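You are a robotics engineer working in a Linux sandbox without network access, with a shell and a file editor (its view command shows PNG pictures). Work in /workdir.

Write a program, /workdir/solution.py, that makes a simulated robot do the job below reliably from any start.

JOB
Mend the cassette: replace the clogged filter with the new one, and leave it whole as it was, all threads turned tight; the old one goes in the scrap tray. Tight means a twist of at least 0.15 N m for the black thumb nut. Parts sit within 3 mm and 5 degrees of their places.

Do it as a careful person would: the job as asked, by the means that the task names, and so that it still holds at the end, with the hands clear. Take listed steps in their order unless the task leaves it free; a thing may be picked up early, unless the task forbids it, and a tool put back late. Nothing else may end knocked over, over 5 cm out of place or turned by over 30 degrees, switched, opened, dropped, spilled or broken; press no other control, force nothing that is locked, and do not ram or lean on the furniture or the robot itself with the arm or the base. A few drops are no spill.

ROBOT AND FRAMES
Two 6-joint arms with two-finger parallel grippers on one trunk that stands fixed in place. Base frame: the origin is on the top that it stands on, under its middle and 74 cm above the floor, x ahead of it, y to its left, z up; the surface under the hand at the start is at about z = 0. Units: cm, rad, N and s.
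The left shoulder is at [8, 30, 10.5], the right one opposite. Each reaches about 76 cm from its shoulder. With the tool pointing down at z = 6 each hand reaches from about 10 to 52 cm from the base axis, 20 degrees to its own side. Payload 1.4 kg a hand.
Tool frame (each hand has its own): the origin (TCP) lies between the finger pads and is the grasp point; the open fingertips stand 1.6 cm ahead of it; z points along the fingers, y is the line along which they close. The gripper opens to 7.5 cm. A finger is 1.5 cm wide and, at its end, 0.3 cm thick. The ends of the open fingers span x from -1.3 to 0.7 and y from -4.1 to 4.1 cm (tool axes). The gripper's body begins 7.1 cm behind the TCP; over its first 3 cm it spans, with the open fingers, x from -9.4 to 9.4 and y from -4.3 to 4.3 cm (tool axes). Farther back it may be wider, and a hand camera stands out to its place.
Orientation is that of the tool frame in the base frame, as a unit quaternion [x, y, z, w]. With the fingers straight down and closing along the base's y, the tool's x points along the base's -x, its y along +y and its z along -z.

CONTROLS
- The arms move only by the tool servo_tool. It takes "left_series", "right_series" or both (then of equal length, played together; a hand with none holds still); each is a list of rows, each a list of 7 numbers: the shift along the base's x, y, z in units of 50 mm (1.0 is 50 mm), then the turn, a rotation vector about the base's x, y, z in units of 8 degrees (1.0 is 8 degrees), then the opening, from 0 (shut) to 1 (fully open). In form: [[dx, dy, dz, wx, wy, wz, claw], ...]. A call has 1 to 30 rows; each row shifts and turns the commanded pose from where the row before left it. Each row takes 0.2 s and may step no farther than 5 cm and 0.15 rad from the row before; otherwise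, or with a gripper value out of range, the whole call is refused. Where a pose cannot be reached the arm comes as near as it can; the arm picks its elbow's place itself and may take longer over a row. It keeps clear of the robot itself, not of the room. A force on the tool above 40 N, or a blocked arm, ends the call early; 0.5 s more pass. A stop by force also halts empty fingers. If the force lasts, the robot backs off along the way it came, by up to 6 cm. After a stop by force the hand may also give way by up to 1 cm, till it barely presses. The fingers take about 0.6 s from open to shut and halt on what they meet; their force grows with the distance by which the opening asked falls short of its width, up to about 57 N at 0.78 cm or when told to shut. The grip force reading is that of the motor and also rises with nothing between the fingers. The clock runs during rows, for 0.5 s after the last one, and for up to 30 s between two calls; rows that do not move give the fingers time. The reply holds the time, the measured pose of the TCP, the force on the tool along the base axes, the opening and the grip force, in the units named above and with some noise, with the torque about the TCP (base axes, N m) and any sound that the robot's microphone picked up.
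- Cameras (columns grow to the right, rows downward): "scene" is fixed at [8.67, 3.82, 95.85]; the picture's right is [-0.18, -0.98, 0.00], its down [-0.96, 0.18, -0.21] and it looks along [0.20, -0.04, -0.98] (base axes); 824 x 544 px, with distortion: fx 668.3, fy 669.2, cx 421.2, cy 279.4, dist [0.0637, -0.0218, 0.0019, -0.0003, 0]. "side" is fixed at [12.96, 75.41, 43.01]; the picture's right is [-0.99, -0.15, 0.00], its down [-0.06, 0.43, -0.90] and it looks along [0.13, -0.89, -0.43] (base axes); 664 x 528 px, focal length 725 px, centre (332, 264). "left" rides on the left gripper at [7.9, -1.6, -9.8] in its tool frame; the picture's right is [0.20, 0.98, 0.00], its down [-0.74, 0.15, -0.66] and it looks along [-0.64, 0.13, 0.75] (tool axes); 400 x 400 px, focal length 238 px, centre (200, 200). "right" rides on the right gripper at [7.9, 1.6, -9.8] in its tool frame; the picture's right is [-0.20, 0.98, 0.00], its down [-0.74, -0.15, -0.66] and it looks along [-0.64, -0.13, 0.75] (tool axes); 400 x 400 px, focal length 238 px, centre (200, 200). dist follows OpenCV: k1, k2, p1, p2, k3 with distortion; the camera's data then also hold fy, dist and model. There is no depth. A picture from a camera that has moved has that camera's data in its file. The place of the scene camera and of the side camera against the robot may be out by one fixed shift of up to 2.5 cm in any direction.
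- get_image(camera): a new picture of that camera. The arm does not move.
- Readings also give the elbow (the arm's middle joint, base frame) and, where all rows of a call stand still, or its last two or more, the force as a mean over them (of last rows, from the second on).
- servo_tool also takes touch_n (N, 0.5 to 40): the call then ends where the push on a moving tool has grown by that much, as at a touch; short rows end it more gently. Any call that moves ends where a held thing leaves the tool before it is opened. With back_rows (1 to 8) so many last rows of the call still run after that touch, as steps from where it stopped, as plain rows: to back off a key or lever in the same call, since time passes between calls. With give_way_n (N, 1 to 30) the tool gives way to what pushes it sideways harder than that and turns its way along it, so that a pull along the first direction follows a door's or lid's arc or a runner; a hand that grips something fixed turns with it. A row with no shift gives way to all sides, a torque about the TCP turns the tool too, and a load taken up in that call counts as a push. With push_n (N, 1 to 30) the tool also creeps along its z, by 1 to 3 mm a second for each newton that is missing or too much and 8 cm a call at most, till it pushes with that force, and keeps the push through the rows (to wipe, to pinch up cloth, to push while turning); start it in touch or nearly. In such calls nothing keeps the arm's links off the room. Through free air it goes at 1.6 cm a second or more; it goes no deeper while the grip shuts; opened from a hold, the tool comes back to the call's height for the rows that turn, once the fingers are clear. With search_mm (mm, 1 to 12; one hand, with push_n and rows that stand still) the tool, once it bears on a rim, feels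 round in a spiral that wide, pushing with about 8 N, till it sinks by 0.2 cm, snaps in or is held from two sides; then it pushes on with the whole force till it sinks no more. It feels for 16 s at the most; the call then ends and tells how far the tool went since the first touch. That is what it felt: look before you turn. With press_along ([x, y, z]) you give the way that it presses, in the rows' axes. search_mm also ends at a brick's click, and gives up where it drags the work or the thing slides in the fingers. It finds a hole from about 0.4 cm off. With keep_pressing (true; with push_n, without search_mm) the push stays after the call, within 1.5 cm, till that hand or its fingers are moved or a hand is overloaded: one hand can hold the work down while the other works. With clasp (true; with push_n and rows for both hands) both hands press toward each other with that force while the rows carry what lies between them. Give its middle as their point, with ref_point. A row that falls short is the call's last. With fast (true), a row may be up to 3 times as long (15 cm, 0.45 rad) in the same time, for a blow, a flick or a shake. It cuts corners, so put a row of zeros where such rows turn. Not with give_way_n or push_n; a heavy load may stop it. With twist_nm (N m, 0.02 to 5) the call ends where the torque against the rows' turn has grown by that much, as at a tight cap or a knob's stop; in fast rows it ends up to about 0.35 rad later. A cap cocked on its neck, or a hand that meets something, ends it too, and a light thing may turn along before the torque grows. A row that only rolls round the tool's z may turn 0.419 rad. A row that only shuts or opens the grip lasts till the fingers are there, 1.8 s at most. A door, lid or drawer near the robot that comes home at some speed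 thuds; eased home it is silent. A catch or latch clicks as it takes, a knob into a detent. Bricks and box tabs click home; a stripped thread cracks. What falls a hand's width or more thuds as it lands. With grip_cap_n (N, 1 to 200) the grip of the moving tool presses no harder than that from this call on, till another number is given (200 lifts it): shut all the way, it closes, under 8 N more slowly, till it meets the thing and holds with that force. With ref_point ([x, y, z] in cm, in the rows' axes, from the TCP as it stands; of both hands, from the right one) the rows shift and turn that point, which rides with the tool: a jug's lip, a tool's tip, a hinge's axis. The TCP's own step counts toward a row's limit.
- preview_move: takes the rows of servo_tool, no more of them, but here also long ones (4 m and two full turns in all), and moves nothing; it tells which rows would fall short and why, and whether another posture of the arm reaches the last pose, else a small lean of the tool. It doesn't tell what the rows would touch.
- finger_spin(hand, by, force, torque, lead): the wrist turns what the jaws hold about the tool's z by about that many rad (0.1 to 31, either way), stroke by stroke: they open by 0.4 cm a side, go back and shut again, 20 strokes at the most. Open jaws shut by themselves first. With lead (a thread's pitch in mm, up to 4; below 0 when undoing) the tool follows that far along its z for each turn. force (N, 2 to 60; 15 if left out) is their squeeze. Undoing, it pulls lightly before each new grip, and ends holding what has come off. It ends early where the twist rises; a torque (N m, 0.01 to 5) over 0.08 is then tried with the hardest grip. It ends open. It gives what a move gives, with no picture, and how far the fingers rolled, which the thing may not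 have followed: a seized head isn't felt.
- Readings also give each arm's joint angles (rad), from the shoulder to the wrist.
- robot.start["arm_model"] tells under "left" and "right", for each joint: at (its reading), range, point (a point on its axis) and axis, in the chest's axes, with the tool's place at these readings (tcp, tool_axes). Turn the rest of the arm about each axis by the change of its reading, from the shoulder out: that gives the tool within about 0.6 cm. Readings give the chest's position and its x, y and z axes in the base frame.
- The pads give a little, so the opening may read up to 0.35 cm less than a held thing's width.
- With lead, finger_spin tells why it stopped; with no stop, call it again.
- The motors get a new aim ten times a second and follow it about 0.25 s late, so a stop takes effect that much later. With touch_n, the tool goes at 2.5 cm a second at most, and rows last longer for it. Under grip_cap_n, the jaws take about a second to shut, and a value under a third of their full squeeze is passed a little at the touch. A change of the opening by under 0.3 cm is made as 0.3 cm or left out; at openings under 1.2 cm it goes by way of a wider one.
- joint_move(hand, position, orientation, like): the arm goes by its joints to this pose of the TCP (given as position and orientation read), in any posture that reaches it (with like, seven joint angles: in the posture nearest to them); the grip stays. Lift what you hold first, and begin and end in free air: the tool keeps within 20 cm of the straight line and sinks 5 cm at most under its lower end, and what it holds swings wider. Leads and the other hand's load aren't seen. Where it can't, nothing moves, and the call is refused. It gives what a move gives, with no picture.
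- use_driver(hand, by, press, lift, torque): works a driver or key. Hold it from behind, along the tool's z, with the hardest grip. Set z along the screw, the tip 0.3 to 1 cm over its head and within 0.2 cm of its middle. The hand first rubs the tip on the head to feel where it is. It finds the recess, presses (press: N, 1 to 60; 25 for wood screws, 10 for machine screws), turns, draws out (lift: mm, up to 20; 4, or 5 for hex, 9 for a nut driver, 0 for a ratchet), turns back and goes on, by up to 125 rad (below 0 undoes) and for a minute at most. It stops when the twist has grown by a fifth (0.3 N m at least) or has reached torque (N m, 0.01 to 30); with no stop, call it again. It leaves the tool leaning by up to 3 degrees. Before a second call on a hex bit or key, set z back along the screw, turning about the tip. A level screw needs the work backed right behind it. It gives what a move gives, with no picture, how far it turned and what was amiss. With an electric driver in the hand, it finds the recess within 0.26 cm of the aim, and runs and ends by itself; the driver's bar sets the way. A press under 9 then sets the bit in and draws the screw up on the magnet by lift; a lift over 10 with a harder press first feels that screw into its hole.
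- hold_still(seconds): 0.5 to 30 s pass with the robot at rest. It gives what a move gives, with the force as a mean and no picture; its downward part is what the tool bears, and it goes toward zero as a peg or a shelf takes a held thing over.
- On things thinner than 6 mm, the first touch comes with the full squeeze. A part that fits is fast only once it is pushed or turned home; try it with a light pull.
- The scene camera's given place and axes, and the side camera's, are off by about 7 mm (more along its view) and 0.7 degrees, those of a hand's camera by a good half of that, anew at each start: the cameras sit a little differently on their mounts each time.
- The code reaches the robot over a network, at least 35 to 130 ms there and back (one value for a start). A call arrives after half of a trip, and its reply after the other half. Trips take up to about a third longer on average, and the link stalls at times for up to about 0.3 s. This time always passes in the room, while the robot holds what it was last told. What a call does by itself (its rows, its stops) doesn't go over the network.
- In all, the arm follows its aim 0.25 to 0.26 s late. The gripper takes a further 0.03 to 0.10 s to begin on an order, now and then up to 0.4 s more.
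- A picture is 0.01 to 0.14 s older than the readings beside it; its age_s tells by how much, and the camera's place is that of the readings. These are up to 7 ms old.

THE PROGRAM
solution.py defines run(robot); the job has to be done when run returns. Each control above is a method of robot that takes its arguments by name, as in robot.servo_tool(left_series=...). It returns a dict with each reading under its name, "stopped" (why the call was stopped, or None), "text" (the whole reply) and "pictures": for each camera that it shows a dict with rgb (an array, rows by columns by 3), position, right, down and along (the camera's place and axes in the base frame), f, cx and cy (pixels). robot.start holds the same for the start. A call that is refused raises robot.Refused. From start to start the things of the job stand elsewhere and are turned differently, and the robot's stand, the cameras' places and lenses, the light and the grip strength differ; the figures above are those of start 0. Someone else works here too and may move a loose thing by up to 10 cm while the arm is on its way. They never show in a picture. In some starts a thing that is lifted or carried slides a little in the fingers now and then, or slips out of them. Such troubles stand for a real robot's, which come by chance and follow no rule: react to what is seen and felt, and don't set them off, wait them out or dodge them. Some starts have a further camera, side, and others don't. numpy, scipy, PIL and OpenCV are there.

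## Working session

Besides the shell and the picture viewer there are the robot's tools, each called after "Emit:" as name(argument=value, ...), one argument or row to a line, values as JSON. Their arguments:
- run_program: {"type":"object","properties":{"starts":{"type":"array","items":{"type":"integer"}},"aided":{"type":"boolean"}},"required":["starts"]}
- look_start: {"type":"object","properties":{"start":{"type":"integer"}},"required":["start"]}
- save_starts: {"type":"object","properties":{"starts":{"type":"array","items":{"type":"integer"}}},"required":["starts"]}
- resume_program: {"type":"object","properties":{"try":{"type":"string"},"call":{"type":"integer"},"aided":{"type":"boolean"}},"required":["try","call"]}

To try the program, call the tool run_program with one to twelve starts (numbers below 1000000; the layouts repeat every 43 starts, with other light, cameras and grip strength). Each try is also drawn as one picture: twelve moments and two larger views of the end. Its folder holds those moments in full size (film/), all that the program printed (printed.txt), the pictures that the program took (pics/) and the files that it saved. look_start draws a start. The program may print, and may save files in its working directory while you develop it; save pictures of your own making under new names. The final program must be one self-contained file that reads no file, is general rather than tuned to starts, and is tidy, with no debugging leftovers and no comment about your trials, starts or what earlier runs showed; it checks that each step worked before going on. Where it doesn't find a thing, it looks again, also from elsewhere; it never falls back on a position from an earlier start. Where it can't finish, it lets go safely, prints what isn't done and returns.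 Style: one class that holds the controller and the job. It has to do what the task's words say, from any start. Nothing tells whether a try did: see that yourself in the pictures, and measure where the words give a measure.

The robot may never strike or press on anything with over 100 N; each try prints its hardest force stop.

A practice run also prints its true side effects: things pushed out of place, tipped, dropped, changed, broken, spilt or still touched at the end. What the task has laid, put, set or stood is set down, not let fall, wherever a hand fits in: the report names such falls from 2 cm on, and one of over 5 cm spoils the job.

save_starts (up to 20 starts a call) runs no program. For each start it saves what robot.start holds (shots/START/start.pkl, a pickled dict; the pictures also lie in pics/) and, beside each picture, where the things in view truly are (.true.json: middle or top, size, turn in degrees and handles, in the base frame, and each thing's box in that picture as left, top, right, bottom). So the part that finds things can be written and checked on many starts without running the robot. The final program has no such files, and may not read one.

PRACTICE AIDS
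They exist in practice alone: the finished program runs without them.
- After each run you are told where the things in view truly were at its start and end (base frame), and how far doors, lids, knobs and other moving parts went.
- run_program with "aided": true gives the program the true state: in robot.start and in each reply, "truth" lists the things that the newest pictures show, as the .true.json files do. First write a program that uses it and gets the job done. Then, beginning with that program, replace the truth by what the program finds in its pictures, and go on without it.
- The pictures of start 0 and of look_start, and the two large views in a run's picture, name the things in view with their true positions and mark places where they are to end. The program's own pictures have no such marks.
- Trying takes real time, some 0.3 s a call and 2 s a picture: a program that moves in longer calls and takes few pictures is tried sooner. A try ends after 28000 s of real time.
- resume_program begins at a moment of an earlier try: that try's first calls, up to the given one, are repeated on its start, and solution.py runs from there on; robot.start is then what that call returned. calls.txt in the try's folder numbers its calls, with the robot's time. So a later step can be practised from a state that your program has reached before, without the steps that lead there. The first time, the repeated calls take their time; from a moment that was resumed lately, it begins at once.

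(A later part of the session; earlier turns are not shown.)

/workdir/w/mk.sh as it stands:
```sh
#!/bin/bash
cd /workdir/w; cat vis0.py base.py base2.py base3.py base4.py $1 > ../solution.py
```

```bash
cd /workdir/v; cat 0head.py 3arm.py; cat x15.py; cat mk.sh ed.py
```

```text
"""Replace the clogged filter of the cassette and screw the cassette together again.

Lengths are in cm and angles in rad. Poses are 4x4 matrices in the base frame. The hand cameras
do all the finding; every look also refines a model of how the arm differs from its readings.
"""
import re
from contextlib import suppress
from itertools import count, islice, product
from types import SimpleNamespace

import cv2
import numpy as np
from scipy.ndimage import map_coordinates

HANDS = ("left", "right")
SIDE = {"left": 1, "right": -1}
OTHER = {"left": "right", "right": "left"}
JOINTS = [0, 1, 3, 4, 5, 6]
CARRY = 8.8                 # height of the TCP at which the hand clears everything
CLEAR = 7.0                 # height at which the lowest corner of a load does
STEADY_REACH = 42.5         # up to this distance from its base an arm can place things finely
TIP = 1.55                  # from the TCP to the fingertips
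WRIST = (-4.4, 0, -16.6, 1)  # where the last two joint axes meet, in the tool frame
LEVEL_JOINTS = np.array([[1, 0, 0, 0, 0, 0], [0, 1, 0, -1, 0, 0], [0, 0, 1, -1, 0, 0]]).T  # motions that keep the tilt
FRICTION = np.radians([.25, .68, .5, .45, .47, .45])  # by how much a joint trails its command
STUD, STUD_TOP, PITCH = 10.0, 5.6, .1  # the studs' distance from the cassette's middle, height and thread
SEATS = {"frame": 0.0, "clogged filter": 1.1, "new filter": 1.1, "screen": 2.7, "grille": 3.5, "nut": 4.3}
THREAD = 39.0               # the turn of a nut from tight to free
TIGHT = .45                 # the twist (N m) to which a nut is turned; the wrist's friction is up to .15 of it
NUT_GRIP = 6.15             # height of the TCP at a tight nut
GRIP = 20                   # the force (N) with which parts are carried
CELL = .5                   # of the map of the table
MAP_X, MAP_Y = np.arange(0, 60, CELL), np.arange(-85, 85, CELL)

# Errors of an arm: base shift and tilt, joint offsets, sag, backlash, camera shift and tilt.
ERROR_MEAN = np.r_[0, 0, -.25, np.radians([0, -.9, 0, 0, 0, 0, 0, 0, .3, -.1, 1, .85]),
                   np.radians([-.16, -.03, .02, -.06, -.07, -.05]), 0, .05, 0, 0, 0, 0]
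ERROR_SPREAD = np.r_[.6, .6, .3, np.radians([.4, .5, 1, 1, 1, 2.5, 2.5, 2.5]),
                     np.radians([.3] * 4 + [.02] * 6), .03, .05, .04, np.radians([.1] * 3)]
ERRORS = len(ERROR_MEAN)


class CassetteJob:
    def __init__(self, robot):
        self.robot = robot
        self.reading = robot.start
        self.arms = {hand: self.new_arm(hand, i) for i, hand in enumerate(HANDS)}
        self.things = {name: SimpleNamespace(name=name, shape=shape, level=0.0, fallen=False, tried=[],
                                             slot=slice(at, at + 3), tilt=slice(at + 3, at + 6))
                       for at, (name, shape) in zip(count(2 * ERRORS, 6), SHAPES.items())}
        self.stack = [self.things[name] for name in ("frame", "clogged filter", "screen", "grille")]
        for thing in self.stack:
            thing.level = SEATS[thing.name]
        self.undone = dict.fromkeys(HANDS, 0.0)  # how far each nut has been unscrewed; None while it is off
        self.home = self.bench = None  # x, y and yaw at which the cassette belongs, and at which it is worked on
        self.loose = []  # the things known to lie about on their own
        self.lost = None  # a thing that has been dropped and not yet seen again
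        self.votes = np.zeros((len(MAP_Y), len(MAP_X)))  # above 0 where the table is bare but for those
        # One estimate holds the errors of both arms and, of every thing, x, y and yaw (its slot) and
        # the height, roll and pitch by which it is off its level if it has fallen (its tilt).
        self.state = np.r_[ERROR_MEAN, ERROR_MEAN, np.zeros(6 * len(SHAPES))]
        self.doubt = np.diag(np.r_[ERROR_SPREAD, ERROR_SPREAD, np.zeros(6 * len(SHAPES))] ** 2)
        self.take_reading(robot.start)

    # ------------------------------------------------------------ the arms

    def new_arm(self, hand, index):
        model, picture = self.reading["arm_model"][hand], self.reading["pictures"][hand]
        chest = pose(self.reading["chest position"], np.array(self.reading["chest axes"]).T)
        axes = np.array(model["axis"])[JOINTS] @ chest[:3, :3].T
        tool = pose(model["tcp"], rotation(turn_of(np.array(model["tool_axes"]).T)))
        at = np.array(model["at"])[JOINTS]
        return SimpleNamespace(
            at=at, q=at, limits=np.array(model["range"])[JOINTS], points=apply(chest, model["point"])[JOINTS],
            axes=axes / np.linalg.norm(axes, axis=1)[:, None], tool=chest @ tool,
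            errors=slice(index * ERRORS, (index + 1) * ERRORS), slack=np.zeros(6), lag=np.zeros(6),
            lens=picture, camera=camera_on_hand(picture, hand)[0], gap=7.5, held=None, grasp=None,
            resting=False, clamping=False, table_colour=None, bound=abs(model["point"][0][1]) + 15.5)

    def chain(self, hand, q):
        """The tool's pose as the readings give it at these joint angles, and its Jacobian."""
        arm, frame, points, axes = self.arms[hand], np.eye(4), [], []
        for point, axis, angle in zip(arm.points, arm.axes, q - arm.at):
            points.append(apply(frame, point))
            axes.append(frame[:3, :3] @ axis)
            turn = rotation(axis * angle)
            frame = frame @ pose(point - turn @ point, turn)
        tool = frame @ arm.tool
        return tool, np.c_[np.cross(axes, tool[:3, 3] - points), axes].T

    def tool(self, hand, q=None, slack=None, state=None):
        """Where the tool truly is."""
        arm = self.arms[hand]
        q = arm.q if q is None else q
        errors = (self.state if state is None else state)[arm.errors]
        sag = np.r_[0, errors[11:15], 0] * -self.chain(hand, q)[1][2] / 30
        play = errors[15:21] * (arm.slack if slack is None else slack)
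        base = pose(arm.points[0] + errors[:3], (errors[3], errors[4], 0)) @ pose(-arm.points[0])
        return base @ self.chain(hand, q + errors[5:11] + sag + play)[0]

    def eye(self, hand, q=None, slack=None, state=None):
        """Where the hand's camera truly is."""
        errors = (self.state if state is None else state)[self.arms[hand].errors]
        return self.tool(hand, q, slack, state) @ self.arms[hand].camera @ pose(errors[21:24], errors[24:27])

    def roll_for(self, hand, goal):
        """The roll joint's angle, roughly, for a pose with the fingers down."""
        x, y = (goal @ WRIST)[:2] - self.arms[hand].points[0, :2]
        return wrap(yaw_of(-goal) - np.arctan2(y, x))

    def joints_for(self, hand, goal, near=None, slack=np.zeros(6)):
        """Joint angles that truly put the tool at the goal, or None."""
        arm, roll = self.arms[hand], self.roll_for(hand, goal)
        x, y = (goal @ WRIST)[:2] - arm.points[0, :2]
        q = np.array([-np.arctan2(y, x) * SIDE[hand], .3, 1.7, 1.1, 1.57, roll * SIDE[hand]]) if near is None else near
        scale = np.repeat([1, 20], 3)
        for _ in range(14):
            miss = difference(goal, self.tool(hand, q, slack)) * scale
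            if np.abs(miss).max() < .004:
                return q
            jacobian = self.chain(hand, q)[1] * scale[:, None]
            step = np.linalg.solve(jacobian.T @ jacobian + .2 * np.eye(6), jacobian.T @ miss)
            q = q + step * min(1, .5 / np.abs(step).max())
        return None

    def joint_room(self, hand, goal):
        """How far (rad) the joints stay from their limits at the goal; below 0 it is out of reach."""
        q, limits = self.joints_for(hand, goal), self.arms[hand].limits
        return -1.0 if q is None else min((q - limits[:, 0]).min(), (limits[:, 1] - q).min())

    def balls(self, hand, tool):
        """Rows of x, y, z and radius that enclose a hand, its camera and the motor in front of its wrist."""
        wrist = (tool @ WRIST)[:3]
        outward = (wrist - self.arms[hand].points[0]) * (1, 1, 0)
        return np.vstack([np.c_[apply(tool, HAND_BALLS[:, :3]), HAND_BALLS[:, 3]],
                          [*wrist + 7.5 * outward / np.linalg.norm(outward), 3]])

    def room(self, hand, goal, load=()):
        """The joints' room at the goal; below 0 also if hand or load come too near the robot or past the table's side."""
        arm, other = self.arms[hand], OTHER[hand]
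        wrist = (goal @ WRIST)[:2]
        outward = (wrist - arm.points[0, :2]) / np.linalg.norm(wrist - arm.points[0, :2])
        points = apply(goal, np.vstack([HAND_OUTLINE, *load]))[:, :2]
        if max((points[:, 1] * SIDE[hand]).max(), (wrist + 4.5 * outward)[1] * SIDE[hand] + 5.5) > arm.bound:
            return -1.0
        points = np.vstack([points, wrist + 13 * outward])
        if np.linalg.norm(points, axis=1).min() < 8.5:
            return -1.0
        if (np.linalg.norm(points - arm.points[0, :2], axis=1).min() < 8.6 - .6 * goal[2, 3]
                or self.reaches(goal[:2, 3])[hand] < 15 - .25 * goal[2, 3]):
            return -1.0
        still = self.arms[other].clamping or self.arms[other].resting
        upper_arm = [(*self.arms[other].points[0, :2] + (2, 0), z, 4.5) for z in (10, 16, 22)]
        own = self.balls(hand, goal)[:, None]
        others = np.vstack([self.balls(other, self.tool(other) if still else self.rest_pose(other)), upper_arm])
        gap = (np.linalg.norm((own - others)[..., :3], axis=2) - (own + others)[..., 3]).min()
        return self.joint_room(hand, goal) if gap > (1 if self.arms[other].clamping else 2) else -1.0

    def take_reading(self, reply):
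        self.reading = reply
        for hand, arm in self.arms.items():
            q = np.array(reply[hand + "_joint angles"])[JOINTS]
            tool, jacobian = self.chain(hand, q)
            jacobian = jacobian[:3]
            q = q + jacobian.T @ np.linalg.solve(jacobian @ jacobian.T + 900 * np.eye(3), reply[hand + "_position"] - tool[:3, 3])
            moved = q - arm.q
            arm.slack = np.clip(arm.slack + moved / .003, -1, 1)
            arm.q, arm.lag = q, arm.lag - moved
            offsets = np.arange(5, 11) + arm.errors.start
            self.doubt[offsets, offsets] += 1e-6 * np.abs(moved)

    def rows(self, hand, commands, stride=1):
        """The rows that command these joint angles, more than one where a step is too long."""
        arm, rows = self.arms[hand], []
        last = self.chain(hand, arm.q + arm.lag)[0]
        for q in commands:
            command = self.chain(hand, q)[0]
            step = difference(command, last)
            step[:3] = command[:3, 3].round(2) - last[:3, 3].round(2)
            parts = 1 + int(max(np.linalg.norm(step[:3]) / 4.5, np.linalg.norm(step[3:]) / .145) / stride)
            rows += [[*map(float, step[:3] / 5 / parts), *map(float, np.degrees(step[3:]) / 8 / parts), arm.gap / 7.5]] * parts
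            last = command
        return rows

    def play(self, hand, commands, **options):
        """Commands joint angles. Returns why the arm was stopped, if it was."""
        arm, rows = self.arms[hand], self.rows(hand, commands, 3 if options.get("fast") else 1)
        for i in range(0, len(rows), 30):
            self.take_reading(self.robot.servo_tool(**{hand + "_series": rows[i:i + 30]}, **options))
            cut_short = self.reading["stopped"] or any("out of reach" in key for key in self.reading)
            if cut_short:
                break
        arm.lag = np.zeros(6) if cut_short else commands[-1] - arm.q
        for side, other in self.arms.items():
            if other.held and self.reading[side + "_finger_gap"] < other.held.shape.size[1] - .8:
                self.lose(side)
        return self.reading["stopped"]

    def passable(self, hand, path):
        """Through how many of these joint angles the arm can go before it would meet the robot itself."""
        reply = self.robot.preview_move(**{hand + "_series": self.rows(hand, path, 99)})
        short = re.search(r"fall short: rows? (\d+)", reply["text"])
        return int(short.group(1)) - 1 if short else len(path)

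    def follow(self, hand, path, **options):
        """Moves through joint angles and leads every joint by its friction."""
        arm, commands = self.arms[hand], []
        before, lead = arm.q, arm.lag
        for q in path:
            push = np.clip((q - before) / .002, -1, 1)
            before, lead = q, np.clip(lead + 1.7 * FRICTION * push, -.85 * FRICTION, .85 * FRICTION)
            commands.append(q + lead)
        return self.play(hand, commands, **options)

    def wiggle(self, hand, path):
        """Moves through joint angles with a slight wiggle that frees the joints, and lets it die away."""
        pattern = FRICTION * (1, 1, -1, 1, 1, 1)
        strengths = [2.5] * len(path) + list(np.linspace(2.5, .8, 6)) + [0]
        return self.play(hand, [path[min(i, len(path) - 1)] + (-1) ** i * strength * pattern for i, strength in enumerate(strengths)])

    def set_gap(self, hand, gap, force=200):
        arm = self.arms[hand]
        arm.gap = float(gap)
        self.play(hand, [arm.q + arm.lag] * 2, grip_cap_n=force)
        return self.reading[hand + "_finger_gap"]

    def line(self, hand, goal, step=2.5):
        """Joint angles along which the wrist goes straight to the goal, but round the arm's base, and slows down there."""
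        arm = self.arms[hand]
        if goal is None or self.joint_room(hand, goal) < -.02:
            raise Trouble(f"a place is out of the {hand} hand's reach")
        end = self.joints_for(hand, goal)
        change = end - arm.q
        first, last = ((self.chain(hand, q)[0] @ WRIST)[:3] - arm.points[0] for q in (arm.q, end))
        nearest = min(22, np.hypot(*first[:2]), np.hypot(*last[:2]))
        steps = 1 + int(np.linalg.norm(last - first) / step + abs(change[5]) / .25 + abs(change[1:4].sum()) / .1)
        path, shares = [], np.cumsum([4] * (steps - 1) + [3, 2, 1])
        for t in shares / shares[-1]:
            q, aim = arm.q + t * change, first + t * (last - first)
            aim[:2] *= max(1, nearest / np.hypot(*aim[:2]))
            for _ in range(3):
                tool, jacobian = self.chain(hand, q)
                wrist = (tool @ WRIST)[:3]
                slope = (jacobian[:3] + np.cross(jacobian[3:].T, wrist - tool[:3, 3]).T) @ LEVEL_JOINTS
                q = q + LEVEL_JOINTS @ np.linalg.solve(slope, arm.points[0] + aim - wrist)
            path.append(q)
        return path

    def move(self, hand, goal, step=2.5):
        stop = self.follow(hand, self.line(hand, goal, step))
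        if stop or np.linalg.norm((self.tool(hand) - goal)[:3, 3]) > 3.5:
            raise Trouble(f"the {hand} hand did not arrive ({stop or 'it lags behind'})")

    def settle(self, hand, goal, within=.1):
        """Brings the tool exactly to a pose nearby, in free air. Returns how far off it stays."""
        arm, gain = self.arms[hand], 1.0
        for again in range(6):
            self.wiggle(hand, [arm.q + gain * (self.line(hand, goal)[-1] - arm.q)])
            miss = np.linalg.norm(difference(goal, self.tool(hand)) * (1, 1, .7, 4, 4, 8))
            if again and self.tool(hand)[2, 3] > goal[2, 3] + .55:
                raise Trouble(f"something is in the way of the {hand} hand")
            arm.lag, gain = np.zeros(6), .8
            if miss < within:
                break
        return miss

    def leaning(self, hand, goal, angle):
        """The pose with the fingers leaning away from the arm's base, which lengthens its reach."""
        x, y = goal[:2, 3] - self.arms[hand].points[0, :2]
        return pose(goal[:3, 3], rotation(np.array([y, -x, 0]) * angle / np.hypot(x, y)) @ goal[:3, :3])

    def aloft(self, hand, goal):
        """The pose, raised as far as a load that hangs low or askew needs it."""
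        arm = self.arms[hand]
        lowest = apply(goal @ arm.grasp, corners(arm.held.shape.size))[:, 2].min() if arm.held else CLEAR
        return raised(goal, max(CLEAR - lowest, 0))

    def overhead(self, hand, goal, spacious=False):
        """A reachable pose at carrying height over a pose; if spacious, also where a long load has room to turn."""
        x, y, z = goal[:3, 3]
        if spacious:
            x = np.clip(x, 23.5, 35)
        for angle in np.arange(0, .4, .04):
            height = max(z, CARRY + (9 * angle if self.arms[hand].held else 0))
            stop = self.aloft(hand, self.leaning(hand, pose((x, y, height), goal[:3, :3]), angle))
            if self.joint_room(hand, stop) > .06:
                return stop
        return None

    def rise(self, hand, straight):
        """Lifts the tool to carrying height, the first so many cm slowly and straight up if it can."""
        top = raised(self.tool(hand), straight)
        if self.joint_room(hand, top) > .02:
            self.move(hand, top, .6)
            self.move(hand, self.overhead(hand, top))
        else:
            self.move(hand, self.overhead(hand, top), .6)

    def travel(self, hand, goal):
        """Goes up, across and down to a pose, with the other arm out of the way."""
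        arm, other = self.arms[hand], self.arms[OTHER[hand]]
        if not (other.resting or other.clamping):
            self.rest(OTHER[hand])
        arm.resting = False
        self.cross(hand, goal)

    def cross(self, hand, goal):
        here, held = self.tool(hand), self.arms[hand].held
        if np.linalg.norm(difference(goal, here) * (1, 1, 0, 0, 0, 10)) > .7:
            spacious = bool(held) and held.shape.size[0] > 5
            for stop in (self.overhead(hand, here), self.overhead(hand, here, spacious),
                         self.overhead(hand, goal, spacious), self.overhead(hand, goal)):
                if stop is not None and all(np.linalg.norm(difference(stop, other) * (1, 1, 1, 0, 0, 10)) > .6
                                            for other in (goal, self.tool(hand))):
                    self.move(hand, stop)
        self.move(hand, goal)

    def rest_pose(self, hand):
        arm = self.arms[hand]
        x, z = (29, CARRY) if arm.held else (25, 12)
        return self.aloft(hand, down(x, SIDE[hand] * min(arm.bound - 9, 38), z, 0))

    def rest(self, hand):
        if not self.arms[hand].resting:
            self.cross(hand, self.rest_pose(hand))
            self.arms[hand].resting = True
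RESUME=('038_start84','bring the cassette between the hands')
def _turn(s,h,roll,**k):
    shut=not s.arms[h].gap
    try: CassetteJob.turn_to(s,h,roll,**k)
    finally:
        s.robot.get_image(camera=h);T=s.tool(h)
        dbg('  stroke',shut,fmt(s.undone[h]),T[:3,3],'gap',s.reading[h+'_finger_gap'],[(t['centre'],t['yaw'],t['tilt']) for t in s.spy.truth['nuts']])
Dev.turn_to=_turn
def exp(x):
    for name,step,*a in x.steps()[2:3]:
        x.persist(step,*a);x.tr('frame','screen','grille','nut','filter');x.mark(name);x.save()
    dbg('ALL DONE')
#!/bin/bash
cd /workdir/v; cat [0-9]*.py dev.py x0.py $1 > ../solution.py; python3 -m py_compile ../solution.py
def sub(f,a,b):
    s=open('/workdir/v/'+f).read();assert s.count(a)==1,(f,s.count(a),a);open('/workdir/v/'+f,'w').write(s.replace(a,b))
def cut(f,a,b,new):
    s=open('/workdir/v/'+f).read();i=s.index(a);j=len(s) if b is None else s.index(b,i);open('/workdir/v/'+f,'w').write(s[:i]+new+s[j:])
```

```bash
cd /workdir/v; cat 7hand.py 9job.py
```

```text
    # ------------------------------------------------------------ handling things

    def persist(self, step, *arguments, tries=7):
        """Does a step, and begins it again from a fresh look when it goes wrong."""
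        for left in reversed(range(tries)):
            try:
                if self.lost:
                    self.find_lost()
                return step(*arguments)
            except (Trouble, self.robot.Refused) as trouble:
                if not left:
                    raise
                print(f"Trying again: {trouble}.")
                self.withdraw()

    def withdraw(self):
        """Lets go of the cassette and lifts both hands clear of everything, as far as they can."""
        for hand, arm in self.arms.items():
            with suppress(Trouble, self.robot.Refused):
                if not arm.held and arm.gap < 7.5:
                    self.let_go(hand, self.reading[hand + "_finger_gap"])
                elif self.tool(hand)[2, 3] < CARRY - 1:
                    self.rise(hand, 2)

    def lose(self, hand):
        """Notes that the load has left the fingers."""
        arm = self.arms[hand]
        thing, arm.held = arm.held, None
        self.note_fall(thing, self.tool(hand) @ arm.grasp)
        raise Trouble(f"the {thing.name} slipped out of the {hand} hand")

    def note_fall(self, thing, place):
        thing.fallen, self.lost = True, thing
        self.lay(thing, flat(*place[:2, 3], yaw_of(place)), 3, .3)

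    def find_lost(self):
        """Finds what has left the fingers. A nut that has stayed on its stud counts as still in its thread."""
        thing = self.lost
        self.find(thing)
        for hand in HANDS:
            if thing is self.things[hand + " nut"] and self.place_of(thing)[2, 3] > 3:
                self.find(self.stack[-1])
                if np.linalg.norm(self.state[thing.slot][:2] - self.stud(hand)) < .6:
                    self.loose.remove(thing)
                    self.undone[hand], thing.fallen = THREAD - 5, False
        self.lost = None

    def lay(self, thing, place, cm=.3, rad=.02):
        """Notes that a thing now lies about on its own."""
        thing.level = place[2, 3]
        self.suppose(thing, place, cm, rad)
        self.loose = [other for other in self.loose if other is not thing] + [thing]

    def descend(self, hand, goal, step=.2):
        """Goes gently down to a pose. Returns how far above it the tool stays."""
        steps = 1 + int(np.linalg.norm(goal[:3, 3] - self.tool(hand)[:3, 3]) / step)
        self.wiggle(hand, list(np.linspace(self.arms[hand].q, self.line(hand, goal)[-1], steps + 1)[1:]))
        return self.tool(hand)[2, 3] - goal[2, 3]

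    def approach(self, hand, thing, aim):
        """Brings the open hand over the pose that aim() gives, and makes sure that the thing is still there."""
        self.set_gap(hand, 7.5)
        sure = self.arms[OTHER[hand]].clamping
        for _ in range(4):
            before = self.state[thing.slot].copy()
            self.travel(hand, self.overhead(hand, aim()))
            off = self.see(hand, thing)
            if sure if off is None else off < .8:
                return
            if off is None:
                self.find(thing, hand)
                sure = True
            if distance(self.state[thing.slot], before) > 3:
                break
        raise Trouble(f"the {thing.name} was not where it had been")

    def grasp(self, hand, goal, width, force):
        """Comes down around something of this width and closes on it. Fingertips meant for the table feel for it."""
        stop = raised(goal, .3) if goal[2, 3] < TIP + .2 else goal
        self.set_gap(hand, max(width + 1.2, 4))
        self.move(hand, raised(goal, 2))
        self.settle(hand, raised(goal, 1.5), .2)
        if self.descend(hand, stop, .4) < .3 and self.settle(hand, stop, .15) < .4:
            if stop is not goal:
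                self.descend(hand, at_height(goal, TIP - .25))
            if abs(self.set_gap(hand, 0, force) - width + .1) < .4:
                return
        self.let_go(hand, width)
        raise Trouble(f"the {hand} hand did not get its grip")

    def let_go(self, hand, width):
        """Opens the fingers a little and lifts them clear."""
        arm = self.arms[hand]
        if arm.clamping:
            self.suppose(self.stack[-1], self.cassette(), .3, .02)
        arm.held, arm.clamping, arm.lag = None, False, np.zeros(6)
        self.set_gap(hand, np.clip(width + 1, 4, 7.5))
        self.rise(hand, 2.2)
        self.set_gap(hand, 7.5)

    def take(self, thing, targets, hands=HANDS):
        """Takes a thing so that it can go to one of the targets, by way of the table if need be. Returns the plan."""
        plan = self.plan(thing, targets, hands)
        if plan is None or self.reaches((plan.target @ plan.grip)[:2, 3])[plan.hand] > STEADY_REACH + 4:
            self.park(thing, onward=targets)
            plan = self.plan(thing, targets, hands)
        if plan is None:
            raise Trouble(f"the {thing.name} cannot be brought to its place")
        hand, arm = plan.hand, self.arms[plan.hand]
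        if arm.held is not thing:
            thing.tried.append((hand, plan.grip.round(1).tolist()))
            self.approach(hand, thing, lambda: self.place_of(thing) @ plan.grip)
            self.grasp(hand, self.place_of(thing) @ plan.grip, thing.shape.size[1], GRIP)
            thing.tried = []
            self.lift(hand, thing, plan.grip)
        return plan

    def lift(self, hand, thing, grip):
        """Lifts a gripped thing straight off the cassette or the table."""
        arm, place = self.arms[hand], self.place_of(thing)
        straight = STUD_TOP + .6 - place[2, 3] if place[2, 3] > 2 else 2.2
        if thing is self.stack[-1]:
            self.stack.pop()
            self.suppose(self.stack[-1], place, .3, .02)
        self.loose = [other for other in self.loose if other is not thing]
        arm.held, arm.grasp, thing.fallen = thing, inverse(grip), False
        self.rise(hand, max(straight, 1.5))
        self.photograph(hand)

    def set_down(self, hand, place):
        arm = self.arms[hand]
        thing = arm.held
        self.travel(hand, self.overhead(hand, place @ inverse(arm.grasp)))
        self.photograph(hand)
        goal = place @ inverse(arm.grasp)
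        self.move(hand, raised(goal, max(3.5 - place[2, 3], 1.5)))
        self.settle(hand, raised(goal, max(3.2 - place[2, 3], 1.2)), .25)
        if self.descend(hand, raised(goal, -.15), .4) > .6:
            self.votes[self.footprints([apply(place, corners(thing.shape.size) * .5)]) > 0] = -8
            self.move(hand, self.overhead(hand, goal))
            raise Trouble(f"something is under the {thing.name}")
        self.lay(thing, at_height(self.tool(hand) @ arm.grasp, place[2, 3]))
        self.let_go(hand, thing.shape.size[1])

    def park(self, thing, hands=HANDS, onward=()):
        """Lays a thing on a bare part of the table; where room is short, the screen goes on the grille."""
        grille = self.things["grille"]
        may_stack = thing.name == "screen" and grille in self.loose and not onward
        kept = self.room_for_layers() if thing.shape is NUT else ()
        place = self.parking_place(thing, hands, onward, 2.4 if may_stack else 1.2, kept)
        if place is None and not may_stack:
            raise Trouble(f"there is no room to put the {thing.name} down")
        if place is None:
            hand = self.take(thing, [raised(self.place_of(grille), .8)]).hand
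            self.locate(hand, grille)
            place = raised(self.place_of(grille), .8)
        else:
            hand = self.take(thing, [place], hands).hand
            for goal in islice(self.viewpoints(hand, place, thing.shape.size), 1):
                self.travel(hand, goal)
                self.vote(self.photograph(hand), 8, 1.8)
            if self.margins([[*place[:2, 3], yaw_of(place)]], thing.shape.size)[0] < .7:
                raise Trouble(f"the place meant for the {thing.name} is not free")
        self.set_down(hand, place)

    def stir(self, hand, goal, within):
        """Rubs the load round and round on what it rests on, until it sinks. Returns whether it did."""
        arm = self.arms[hand]
        for inner, outer in ((.05, .2), (.2, .35), (.35, .55)):
            path, q = [], arm.q
            for i, radius in enumerate(np.linspace(inner, outer, 22)):
                q = self.joints_for(hand, pose((radius * np.cos(i * .6), radius * np.sin(i * .6), 0)) @ goal, q)
                path.append(q)
            self.wiggle(hand, path + [self.joints_for(hand, goal, q)])
            if self.sunk(hand, goal, within):
                return True
        return False

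    def sunk(self, hand, goal, within):
        """Whether both ends of the load have come down as far as they would with the tool at the goal."""
        arm = self.arms[hand]
        meant = goal @ arm.grasp
        self.photograph(hand)
        ends = np.outer((-1, 1), (arm.held.shape.size[0] / 2 - 1.3, 0, 0))
        return (apply(self.tool(hand) @ arm.grasp, ends) - apply(meant, ends))[:, 2].max() < within

    def start_afresh(self, hand, complaint):
        """Puts the load down, so that the next attempt begins with a new grip."""
        thing = self.arms[hand].held
        self.park(thing)
        raise Trouble(f"the {thing.name} {complaint}")

    def guide_home(self, hand, seat, entry):
        """Lowers the load into a seat whose guides it meets at the height entry above it. Returns whether it went in."""
        arm = self.arms[hand]
        self.travel(hand, raised(seat @ inverse(arm.grasp), entry + 1.2))
        self.photograph(hand)
        goal = seat @ inverse(arm.grasp)
        self.settle(hand, raised(goal, entry + .35), .08)
        for height, within in ((entry - .5, .25), (-.1, .5)):
            stop = raised(goal, height)
            self.descend(hand, stop)
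            if not (self.sunk(hand, stop, within) or self.stir(hand, stop, within)):
                self.suppose(self.stack[-1], self.cassette(), .5, .03)
                self.move(hand, raised(goal, entry + 1.2), .5)
                return False
            goal = seat @ inverse(arm.grasp)
        return True

    def build_in(self, thing):
        """Puts the next layer into the cassette."""
        below, level = self.stack[-1], SEATS[thing.name]
        turns = [flat(0, 0, turn, level) for turn in ((0, np.pi) if "filter" in thing.name else (0,))]
        plan = self.take(thing, [self.cassette() @ turn for turn in turns])
        turn = min(turns, key=lambda turn: np.abs(self.cassette() @ turn - plan.target).sum())
        if not self.locate(plan.hand, below, 2):
            self.find(below)
        entry = (SEATS["screen"] if "filter" in thing.name else STUD_TOP) - level
        if not self.guide_home(plan.hand, self.cassette() @ turn, entry):
            self.start_afresh(plan.hand, "did not go home")
        self.let_go(plan.hand, thing.shape.size[1])
        thing.level = level
        self.suppose(thing, self.cassette(), .25, .015)
        self.stack.append(thing)

    def in_tray(self, thing):
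        """Whether a thing is seen to lie inside the tray."""
        tray = self.things["tray"]
        self.find(tray)
        if not thing.fallen:
            return False
        self.find(thing)
        points = apply(inverse(self.place_of(tray)) @ self.place_of(thing), corners(thing.shape.size)[::2])
        return (np.abs(points) < (10.75, 5, 2)).all()

    def discard(self, thing):
        tray = self.things["tray"]

        def targets():
            return [self.place_of(tray) @ flat(0, 0, turn, .4) for turn in (0, np.pi)]

        if self.carrier(thing) or not self.in_tray(thing):
            self.locate(self.take(thing, targets()).hand, tray)
            plan = self.take(thing, targets())
            self.set_down(plan.hand, plan.target)
            thing.fallen = True
            self.suppose(thing, self.place_of(thing), .5, .03)
            if not self.in_tray(thing):
                raise Trouble(f"the {thing.name} does not lie in the tray")

    def shift_cassette(self, end):
        """Slides the cassette to an x, y and yaw, just skimming the table."""
        grille = self.stack[-1]
        plan = self.plan(grille, [flat(*end, grille.level)], depth=.3)
        if plan is None:
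            raise Trouble("the cassette cannot be moved")
        hand, arm = plan.hand, self.arms[plan.hand]
        self.approach(hand, grille, lambda: self.place_of(grille) @ plan.grip)
        start = self.state[grille.slot].copy()
        self.home = start if self.home is None else self.home
        self.grasp(hand, self.place_of(grille) @ plan.grip, 5.6, 40)
        path = [arm.q]
        for place in between(start, end, 3 + int(distance(end, start) / .7)):
            path.append(self.joints_for(hand, flat(*place, grille.level + .4) @ plan.grip, path[-1]))
            if path[-1] is None:
                path.pop()
                break
        self.follow(hand, path[1:])
        self.descend(hand, at_height(self.tool(hand), grille.level + plan.grip[2, 3] - .1))
        self.suppose(grille, self.tool(hand) @ inverse(plan.grip), .6, .05)
        self.let_go(hand, 5.6)
        self.find(grille, hand)
        if distance(self.state[grille.slot], end) > 1.5:
            raise Trouble("the cassette did not get to its place")

    # ------------------------------------------------------------ the job

    def get_to_know_the_table(self):
        grille = self.stack[-1]
        if not self.search(grille, self.survey()):
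            raise Trouble("the cassette cannot be found")
        for hand in self.nearer_hands(grille):
            self.locate(hand, grille, 3)
        self.anchor(grille)
        views = list(self.survey())
        self.chart(views)
        for thing in (self.things["new filter"], self.things["tray"]):
            if not (self.search(thing, views) or self.search(thing, self.survey())):
                raise Trouble(f"the {thing.name} cannot be found")
            self.lay(thing, self.place_of(thing))
            views += [self.photograph(hand) for hand, arm in self.arms.items() if not arm.resting]
        self.chart(views)

    def make_ready(self):
        """Brings the cassette to where both hands get at it, unless it is there already."""
        grille = self.stack[-1]
        if self.bench is not None and distance(self.state[grille.slot], self.bench) < 3:
            return
        self.find(grille)
        place = self.work_place()
        if not np.allclose(place, self.state[grille.slot]):
            self.shift_cassette(place)
        for hand in HANDS:
            self.locate(hand, grille, 3)
        self.bench = self.state[grille.slot].copy()
        self.home = self.bench if self.home is None else self.home

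    def put_cassette_back(self):
        grille = self.stack[-1]
        self.find(grille)
        if distance(self.state[grille.slot], self.home) > 1.5:
            if not self.way_is_clear(self.state[grille.slot], self.home):
                self.chart(list(self.survey()))
                raise Trouble("the way back is not clear")
            self.shift_cassette(self.home)

    def stand_back(self):
        """Sets down what is still in the hands and takes them out of the way."""
        self.withdraw()
        for hand, arm in self.arms.items():
            with suppress(Trouble, self.robot.Refused):
                if arm.held:
                    self.persist(self.park, arm.held, tries=3)
            with suppress(Trouble, self.robot.Refused):
                if arm.held:
                    self.rest(hand)
                    self.follow(hand, self.line(hand, at_height(self.tool(hand), TIP), .4), touch_n=15)
                    self.let_go(hand, arm.held.shape.size[1])
                    arm.resting = False
        for hand in HANDS:
            with suppress(Trouble, self.robot.Refused):
                self.rest(hand)

    def steps(self):
        things = self.things
        return [("find the cassette, the new filter and the tray", self.get_to_know_the_table),
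                ("bring the cassette between the hands", self.make_ready),
                *((f"take off the {hand} nut", self.take_off_nut, hand) for hand in HANDS),
                *((f"take off the {name}", self.park, things[name]) for name in ("grille", "screen")),
                ("put the clogged filter in the scrap tray", self.discard, things["clogged filter"]),
                *((f"put in the {name}", self.build_in, things[name]) for name in ("new filter", "screen", "grille")),
                *((f"tighten the {hand} nut", self.screw_on, hand) for hand in HANDS),
                ("put the cassette back in its place", self.put_cassette_back)]

    def do(self):
        steps = self.steps()
        try:
            while steps:
                self.persist(*steps[0][1:])
                print(f"Done: {steps.pop(0)[0]}.")
        except (Trouble, self.robot.Refused) as trouble:
            print(f"Giving up: {trouble}. Not done: {'; '.join(step[0] for step in steps)}.")
        self.stand_back()


def run(robot):
    CassetteJob(robot).do()
```

```bash
cd /workdir/v; cat dev.py x0.py x11.py x14.py sm.sh; ls /workdir/runs | tail -20; cat /workdir/runs/041*/dbg.txt | head -60
```

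```text
import pickle, time
np.set_printoptions(precision=2,suppress=True,linewidth=200)
_out=open('dbg.txt','a')
def dbg(*a):
    _out.write(' '.join(('%.2f'%v if isinstance(v,(float,np.floating)) else str(v)) for v in a)+'\n');_out.flush()
print=lambda *a: dbg('PRINT',*a)
D6=np.array([1,1,1,57.3,57.3,57.3])
def xyt(T): return np.r_[T[:3,3],np.degrees(yaw_of(T))]
class Spy:
    def __init__(s,r): s.r=r;s.start=r.start;s.log=[];s.Refused=r.Refused;s.truth={};s.note(r.start);s.n=0
    def note(s,o):
        for t in o.get('truth',[]):
            if 'centre' in t and 'nut' not in t['name']: s.truth[t['name']]=t
        nuts=[t for t in o.get('truth',[]) if 'nut' in t['name']]
        if nuts: s.truth['nuts']=nuts
    def __getattr__(s,n):
        def f(**k):
            o=getattr(s.r,n)(**k);s.log.append((n,'',k,o));s.note(o);s.n+=1
            odd={a:b for a,b in o.items() if n=='servo_tool' and (a=='stopped' and b or 'sound' in a or 'heard' in a or 'reach' in a or 'leant' in a)}
            if odd: dbg('   !!',s.n,o['time_s'],odd)
            return o
        return f
def fmt(a):
    if isinstance(a,SimpleNamespace): return getattr(a,'name',None) or (a.hand+' '+str(xyt(a.grip)) if hasattr(a,'grip') else 'view')
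    if isinstance(a,np.ndarray): return str(xyt(a) if a.shape==(4,4) else a)
    if isinstance(a,(float,np.floating)): return '%.2f'%a
    return str(a) if isinstance(a,(str,int,bool,np.bool_)) or a is None else '..'
class Dev(CassetteJob):
    def __init__(s,robot):
        s.views=[];s.spy=Spy(robot);s.depth=0
        if RESUME is None: CassetteJob.__init__(s,s.spy)
        else:
            import glob
            d=pickle.load(open(glob.glob(f'/workdir/runs/{RESUME[0]}/marks.pkl')[0],'rb'))[RESUME[1]]
            s.__dict__.update(d['job']);s.robot=s.spy;s.spy.n=d['n'];s.depth=0
            for n,t in s.things.items(): t.shape=SHAPES[n]
        s.marks={}
    def mark(s,name):
        d={k:v for k,v in s.__dict__.items() if k not in('robot','spy','views','marks')}
        for t in s.things.values(): t.shape=None
        s.marks[name]=dict(job=pickle.loads(pickle.dumps(d)),n=s.spy.n);dbg('MARK',name,'call',s.spy.n,'t',s.reading['time_s'],'cpu',time.process_time(),time.strftime('%H:%M:%S'))
        for n,t in s.things.items(): t.shape=SHAPES[n]
    def photograph(s,h):
        g=s.arms[h].grasp if s.arms[h].held else None
        v=CassetteJob.photograph(s,h)
        if g is not None: dbg(' '*s.depth+'  grasp',len(s.views),difference(inverse(g)@s.arms[h].grasp,np.eye(4))*D6)
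        s.views.append(dict(n=s.spy.n,hand=h,picture=v.picture,hidden=v.hidden,gap=s.reading[h+'_finger_gap'],eye=s.eye(h),tool=s.tool(h),q=v.q,slack=v.slack,state=s.state.copy(),truth=dict(s.spy.truth),grasp=s.arms[h].grasp,held=s.arms[h].held and s.arms[h].held.name,levels={n:t.level for n,t in s.things.items()}))
        return v
    def learn(s,fit,guess,slope,spread):
        dbg(' '*s.depth+'  learn',len(s.views)-1,'shown',fit.shown.mean(),'share',fit.share,'u %.0f'%fit.surprise,difference(inverse(guess)@fit.pose,np.eye(4))*D6)
        CassetteJob.learn(s,fit,guess,slope,spread)
    def twist(s,h):
        if s.undone[h]<6: s.show(h,fmt(s.undone[h]))
        return CassetteJob.twist(s,h)
    def show(s,h,tag=''):
        o=s.reading;T=s.tool(h)
        dbg(' '*s.depth,tag,'t',o['time_s'],T[:3,3],'tilt',np.degrees(T[:2,2]),'head %.1f'%np.degrees(yaw_of(-T)),'F',np.array(o[h+'_contact_force']),'T',np.array(o[h+'_wrist_torque']),'gap',o[h+'_finger_gap'],o[h+'_finger_force'])
    def tr(s,*names):
        T=s.spy.truth
        dbg('    truth',[(t['name'][:5],*t['centre'],t['yaw'],t['tilt']) for n in names for k in T if n in k for t in (T[k] if k=='nuts' else [T[k]])])
    def save(s):
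        pickle.dump(s.marks,open('marks.pkl','wb'));pickle.dump(s.views,open('views.pkl','wb'))
        pickle.dump([(n,k,{a:b for a,b in o.items() if a not in('pictures','text','truth')}) for n,_,k,o in s.spy.log],open('calls.pkl','wb'))
def traced(name,enter):
    def f(s,*a,**k):
        head=' '*s.depth+name+' '+' '.join(map(fmt,a))
        if enter: dbg(head,'@',s.spy.n,s.reading['time_s'])
        s.depth+=1
        try: r=getattr(CassetteJob,name)(s,*a,**k)
        finally: s.depth-=1
        if not enter: dbg(head,'->',fmt(r) if not isinstance(r,list) else np.array(r))
        return r
    setattr(Dev,name,f)
for n in 'search find locate take grasp set_down park guide_home build_in discard shift_cassette clamp unscrew screw_on stir feel_nut start_nut tighten'.split(): traced(n,True)
for n in 'came_along in_tray recognise settle descend sunk parking_place work_place stroke_range'.split(): traced(n,False)
def run(robot):
    x=Dev(robot)
    try: exp(x)
    except Exception:
        import traceback;dbg(traceback.format_exc())
    finally: x.save()
RESUME=None
def exp(x):
    for name,step,*a in x.steps():
        x.persist(step,*a);x.tr('frame','screen','grille','nut','filter');x.mark(name);x.save()
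    x.stand_back()
    dbg('ALL DONE')
RESUME=None
import os
_rng=np.random.default_rng(int(os.getcwd().split('start')[-1].split('_')[0])+1000*int(os.getcwd().split('/')[-1][:3]))
_names=['left nut','right nut','grille','screen','clogged filter','new filter','grille','screen']
DROPS={n:float(_rng.uniform(0,22 if 'filter' in n else 50)) for n in _rng.choice(_names,3,replace=False)}
def _move(s,h,goal,step=2.5):
    arm=s.arms[h];n=arm.held and arm.held.name
    if n in DROPS:
        path=s.line(h,goal,step);T=.2*len(path)+.6
        if DROPS[n]<T:
            k=int(DROPS.pop(n)/T*len(path))
            if k>0: s.follow(h,path[:k])
            dbg('PRINT DROP',n,xyt(s.tool(h)@arm.grasp));s.set_gap(h,7.5);s.tr(n.split()[-1] if 'nut' in n else n);s.set_gap(h,0)
        DROPS[n]-=T*2
    CassetteJob.move(s,h,goal,step)
Dev.move=_move
def exp(x):
    dbg(DROPS)
    for name,step,*a in x.steps():
        x.persist(step,*a);x.tr('frame','screen','grille','nut','filter');x.mark(name);x.save()
    x.stand_back()
    dbg('ALL DONE')
#!/bin/bash
for d in $(ls -d /workdir/runs/$1_start* | sort -t t -k3 -n); do echo "== $(basename $d) last: $(grep MARK $d/dbg.txt | tail -1 | cut -c6-70)"; grep -E "PRINT|Error|Trouble:|ALL DONE" $d/dbg.txt | sed 's/PRINT Trying again: //; s/the commanded pose.*//' | cut -c1-${2:-130} | uniq -c | head -${3:-9}; done
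037_start29
037_start30
037_start31
037_start32
037_start34
038_start50
038_start61
038_start66
038_start69
038_start70
038_start78
038_start79
038_start81
038_start82
038_start83
038_start84
038_start85
039_start84
040_start84
041_start84
find grille @ 114 421.90
 locate right grille 1 @ 114 421.90
     learn 0 shown 1.00 share 0.98 u 0 [ 0.   -0.    0.05 -0.05 -0.18  0.  ]
  recognise view grille -> 1.01
clamp right @ 117 424.50
    learn 1 shown 0.58 share 0.97 u 2 [ 0.02 -0.03  0.01  0.18  0.   -0.17]
 recognise view grille -> 0.04
 grasp right [ 25.45 -12.1    6.15 136.69] 2.60 10 @ 120 432.00
  settle right [ 25.45 -12.1    7.65 136.69] 0.20 -> 0.10
  descend right [ 25.45 -12.1    6.15 136.69] 0.40 -> -0.02
  settle right [ 25.45 -12.1    6.15 136.69] 0.15 -> 0.06
   learn 2 shown 0.58 share 0.96 u 0 [-0.01  0.05 -0.02  0.03 -0.1  -0.26]
recognise view grille -> 0.07
grasp left [ 30.09   7.34   6.77 165.35] 2.60 30 @ 131 454.90
 settle left [ 30.09   7.34   8.27 165.35] 0.20 -> 0.18
 descend left [ 30.09   7.34   6.77 165.35] 0.40 -> 0.08
 settle left [ 30.09   7.34   6.77 165.35] 0.15 -> 0.09
stroke_range left -> [-2.01  2.03]
   grip 39.00 [30.16  7.32  6.81] gap 2.49 F [1.0, -0.5, -0.5] Tz -0.03 [([30.8, 7.1, 5.6], -14.0, 0)] 3.90 0
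MARK crit call 141 t 468.80 cpu 1.83 04:06:21
   step 0.00 dz 0.20 39.00 [30.15  7.32  6.84] gap 2.49 F [3.6, -2.1, -0.9] Tz 0.01 [([30.8, 7.1, 5.6], -14.0, 0)] 3.90 0
   step 0.00 dz 0.40 39.00 [30.13  7.36  6.89] gap 2.49 F [2.0, -2.2, -3.7] Tz 0.00 [([30.8, 7.1, 5.6], -14.0, 0)] 3.90 0
   step 0.00 dz 0.70 39.00 [30.13  7.35  7.04] gap 2.49 F [-0.5, 0.5, -3.8] Tz -0.04 [([30.7, 7.1, 5.8], -14.0, 0)] 3.90 0
   step 0.00 dz 1.00 39.00 [30.08  7.39  7.57] gap 2.49 F [-4.3, 2.5, -3.2] Tz -0.01 [([30.7, 7.1, 6.3], -14.0, 0)] 3.90 0
   step 0.00 dz 0.40 39.00 [30.11  7.33  7.08] gap 2.49 F [3.0, -3.5, 0.8] Tz -0.01 [([30.7, 7.1, 5.9], -14.0, 0)] 3.90 0
   step 0.00 dz 0.00 39.00 [30.1   7.35  6.76] gap 2.49 F [2.2, -2.8, 3.8] Tz -0.01 [([30.7, 7.1, 5.6], -14.0, 0)] 3.90 0
   step 0.12 dz 0.00 39.09 [29.9   7.34  6.79] gap 2.49 F [2.5, -2.7, 0.1] Tz -0.30 [([30.5, 7.1, 5.6], -12.0, 0)] 3.90 0
   step 0.12 dz 0.20 39.19 [29.87  7.32  6.81] gap 2.48 F [5.1, -4.5, 0.7] Tz -0.26 [([30.4, 7.1, 5.6], -12.0, 0)] 3.90 0
   step 0.12 dz 0.40 39.29 [29.88  7.34  6.83] gap 2.42 F [3.3, -2.0, -0.6] Tz -0.17 [([30.4, 7.2, 5.6], -12.0, 0)] 3.90 0
   step -0.50 dz 0.00 38.81 [29.97  7.33  6.75] gap 2.42 F [-3.7, 2.4, 0.6] Tz 0.07 [([30.4, 7.2, 5.6], -41.0, 0)] 3.90 0
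   step 0.15 dz 0.30 38.95 [29.98  7.26  6.79] gap 2.38 F [0.7, -0.8, -1.7] Tz -0.11 [([30.4, 7.1, 5.6], -35.0, 0)] 3.90 0
   step 0.15 dz 0.30 39.08 [30.    7.23  6.79] gap 2.32 F [4.3, -3.2, 0.1] Tz -0.13 [([30.4, 7.1, 5.6], -31.0, 0)] 3.90 0
   step 0.15 dz 0.30 39.22 [29.98  7.26  6.79] gap 2.32 F [3.7, -3.6, -0.3] Tz -0.14 [([30.4, 7.1, 5.6], -23.0, 0)] 3.90 0
   step 0.15 dz 0.30 39.36 [29.99  7.3   6.81] gap 2.32 F [5.8, -4.5, 0.1] Tz -0.11 [([30.4, 7.1, 5.6], -15.0, 0)] 3.90 0
   step 0.15 dz 0.30 39.51 [29.96  7.31  7.  ] gap 2.32 F [5.1, -3.6, 0.7] Tz -0.09 [([30.3, 7.1, 5.8], -7.0, 0)] 3.90 0
   step 0.15 dz 0.30 39.65 [29.95  7.33  6.96] gap 2.32 F [5.7, -5.4, 0.1] Tz -0.08 [([30.4, 7.1, 5.7], 1.0, 0)] 3.90 0
   step 0.15 dz 0.30 39.80 [29.96  7.36  6.98] gap 2.32 F [4.0, -3.2, 0.7] Tz -0.09 [([30.3, 7.1, 5.8], 10.0, 1)] 3.90 0
   step 0.15 dz 0.30 39.94 [29.96  7.37  6.89] gap 2.32 F [1.1, -1.8, 0.1] Tz -0.08 [([30.4, 7.1, 5.7], 18.0, 1)] 3.90 0
ALL DONE
```

```bash
cd /workdir/runs; grep -h -A2 "torque grew" 038*/dbg.txt | cut -c1-170 | head -50; grep -c "torque grew" 038*/dbg.txt;  grep -c "^ *tighten" 038*/dbg.txt; grep -h stroke_range 03[5-8]*/dbg.txt | awk '{gsub(/[\[\]]/," "); print $NF-$(NF-1)}' | sort -n | awk '{a[NR]=$1} END{for(i=1;i<=NR;i+=int(NR/20))printf "%.2f ",a[i]; print NR}'
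```

```text
   !! 586 1138.20 {'stopped': 'stopped in row 16 (left hand): the torque grew by the amount asked; the commanded pose is now the measured one'}
 tighten left -1.94 @ 586 1138.20
   0.59 t 1142.00 [33.93  7.76  5.95] tilt [-0.21 -0.03] head -41.5 F [ 1.8 -1.  -1.5] T [0.15 0.22 0.34] gap 2.33 50.80
--
   !! 711 1395.20 {'stopped': 'stopped in row 18 (right hand): the torque grew by the amount asked; the commanded pose is now the measured one'}
 tighten right -2.10 @ 711 1395.20
   0.70 t 1399.00 [ 32.79 -12.15   6.22] tilt [-0.13  0.19] head 30.2 F [ 0.3 -0.7  0.3] T [ 0.35 -0.17  0.4 ] gap 2.40 50.80
--
   !! 555 1084.80 {'stopped': 'stopped in row 14 (left hand): the torque grew by the amount asked; the commanded pose is now the measured one'}
 tighten left -2.01 @ 555 1084.80
   0.31 t 1088.60 [24.28  9.22  6.16] tilt [-0.01  0.13] head -52.9 F [ 0.7  1.2 -1.8] T [0.01 0.18 0.32] gap 2.47 58.80
--
   !! 674 1330.30 {'stopped': 'stopped in row 28 (right hand): the torque grew by the amount asked; the commanded pose is now the measured one'}
 tighten right -2.07 @ 674 1330.30
   -0.07 t 1334.80 [30.64 -9.22  6.16] tilt [-0.07  0.02] head 36.1 F [2.9 2.8 0.1] T [0.1  0.02 0.26] gap 2.30 58.90
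--
   !! 686 1350.80 {'stopped': 'stopped in row 4 (left hand): the torque grew by the amount asked; the commanded pose is now the measured one'}
 tighten left -2.14 @ 686 1350.80
   0.39 t 1355.40 [20.86  1.14  6.02] tilt [0.21 0.26] head -66.5 F [0.6 1.7 0.3] T [0.11 0.07 0.3 ] gap 2.33 50.00
--
   !! 818 1606.60 {'stopped': 'stopped in row 17 (right hand): the torque grew by the amount asked; the commanded pose is now the measured one'}
 tighten right -2.17 @ 818 1606.60
   0.39 t 1611.20 [ 22.41 -19.33   6.1 ] tilt [-0.28 -0.21] head 28.9 F [-2.8 -1.2 -2.6] T [ 0.27 -0.04  0.25] gap 2.38 50.10
--
   !! 650 1332.00 {'stopped': 'stopped in row 24 (left hand): the torque grew by the amount asked; the commanded pose is now the measured one'}
 tighten left -2.03 @ 650 1332.00
   0.02 t 1336.50 [37.07 12.6   6.33] tilt [ 0.56 -0.32] head -33.7 F [ 9.5 -4.2  2.5] T [0.01 0.17 0.29] gap 2.41 54.90
--
   !! 883 1823.20 {'stopped': 'stopped in row 28 (right hand): the torque grew by the amount asked; the commanded pose is now the measured one'}
 tighten right -2.04 @ 883 1823.20
   0.23 t 1827.90 [29.4  -5.23  6.24] tilt [-0.09  0.35] head 42.4 F [0.2 1.3 1.1] T [ 0.08 -0.09  0.28] gap 2.31 54.50
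--
   !! 561 1120.80 {'stopped': 'stopped in row 7 (left hand): the torque grew by the amount asked; the commanded pose is now the measured one'}
 tighten left -2.01 @ 561 1120.80
   0.74 t 1125.30 [31.28  7.58  6.16] tilt [0.03 0.24] head -45.7 F [-4.5  5.2  0.2] T [ 0.07 -0.01  0.27] gap 2.44 56.10
--
   !! 688 1366.90 {'stopped': 'stopped in row 23 (right hand): the torque grew by the amount asked; the commanded pose is now the measured one'}
 tighten right -2.11 @ 688 1366.90
   0.51 t 1371.10 [ 25.69 -12.01   6.12] tilt [0.03 0.16] head 37.1 F [ 3.2  4.3 -0.4] T [-0.08 -0.07  0.18] gap 2.38 57.40
--
   !! 559 1178.40 {'stopped': 'stopped in row 7 (left hand): the torque grew by the amount asked; the commanded pose is now the measured one'}
 tighten left -2.07 @ 559 1178.40
   0.89 t 1183.20 [30.96  8.5   6.12] tilt [ 0.12 -0.11] head -44.5 F [0.3 0.  0.2] T [0.29 0.07 0.3 ] gap 2.32 52.50
--
   !! 677 1427.00 {'stopped': 'stopped in row 25 (right hand): the torque grew by the amount asked; the commanded pose is now the measured one'}
 tighten right -2.14 @ 677 1427.00
   0.80 t 1431.80 [22.75 -9.57  6.17] tilt [-0.01  0.1 ] head 46.7 F [-1.7 -0.4 -1.7] T [ 0.1  -0.14  0.28] gap 2.41 52.50
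--
   !! 544 1060.80 {'stopped': 'stopped in row 17 (left hand): the torque grew by the amount asked; the commanded pose is now the measured one'}
 tighten left -2.01 @ 544 1060.80
038_start50/dbg.txt:2
038_start61/dbg.txt:2
038_start66/dbg.txt:2
038_start69/dbg.txt:2
038_start70/dbg.txt:2
038_start78/dbg.txt:2
038_start79/dbg.txt:2
038_start81/dbg.txt:2
038_start82/dbg.txt:2
038_start83/dbg.txt:2
038_start84/dbg.txt:0
038_start85/dbg.txt:2
038_start50/dbg.txt:2
038_start61/dbg.txt:2
038_start66/dbg.txt:2
038_start69/dbg.txt:2
038_start70/dbg.txt:2
038_start78/dbg.txt:2
038_start79/dbg.txt:2
038_start81/dbg.txt:2
038_start82/dbg.txt:2
038_start83/dbg.txt:2
038_start84/dbg.txt:0
038_start85/dbg.txt:2
2.09 2.78 3.06 4.04 4.04 4.04 4.04 4.04 4.17 4.18 4.18 4.18 4.18 4.18 4.18 4.18 4.18 4.18 4.18 4.18 4.32 124
```

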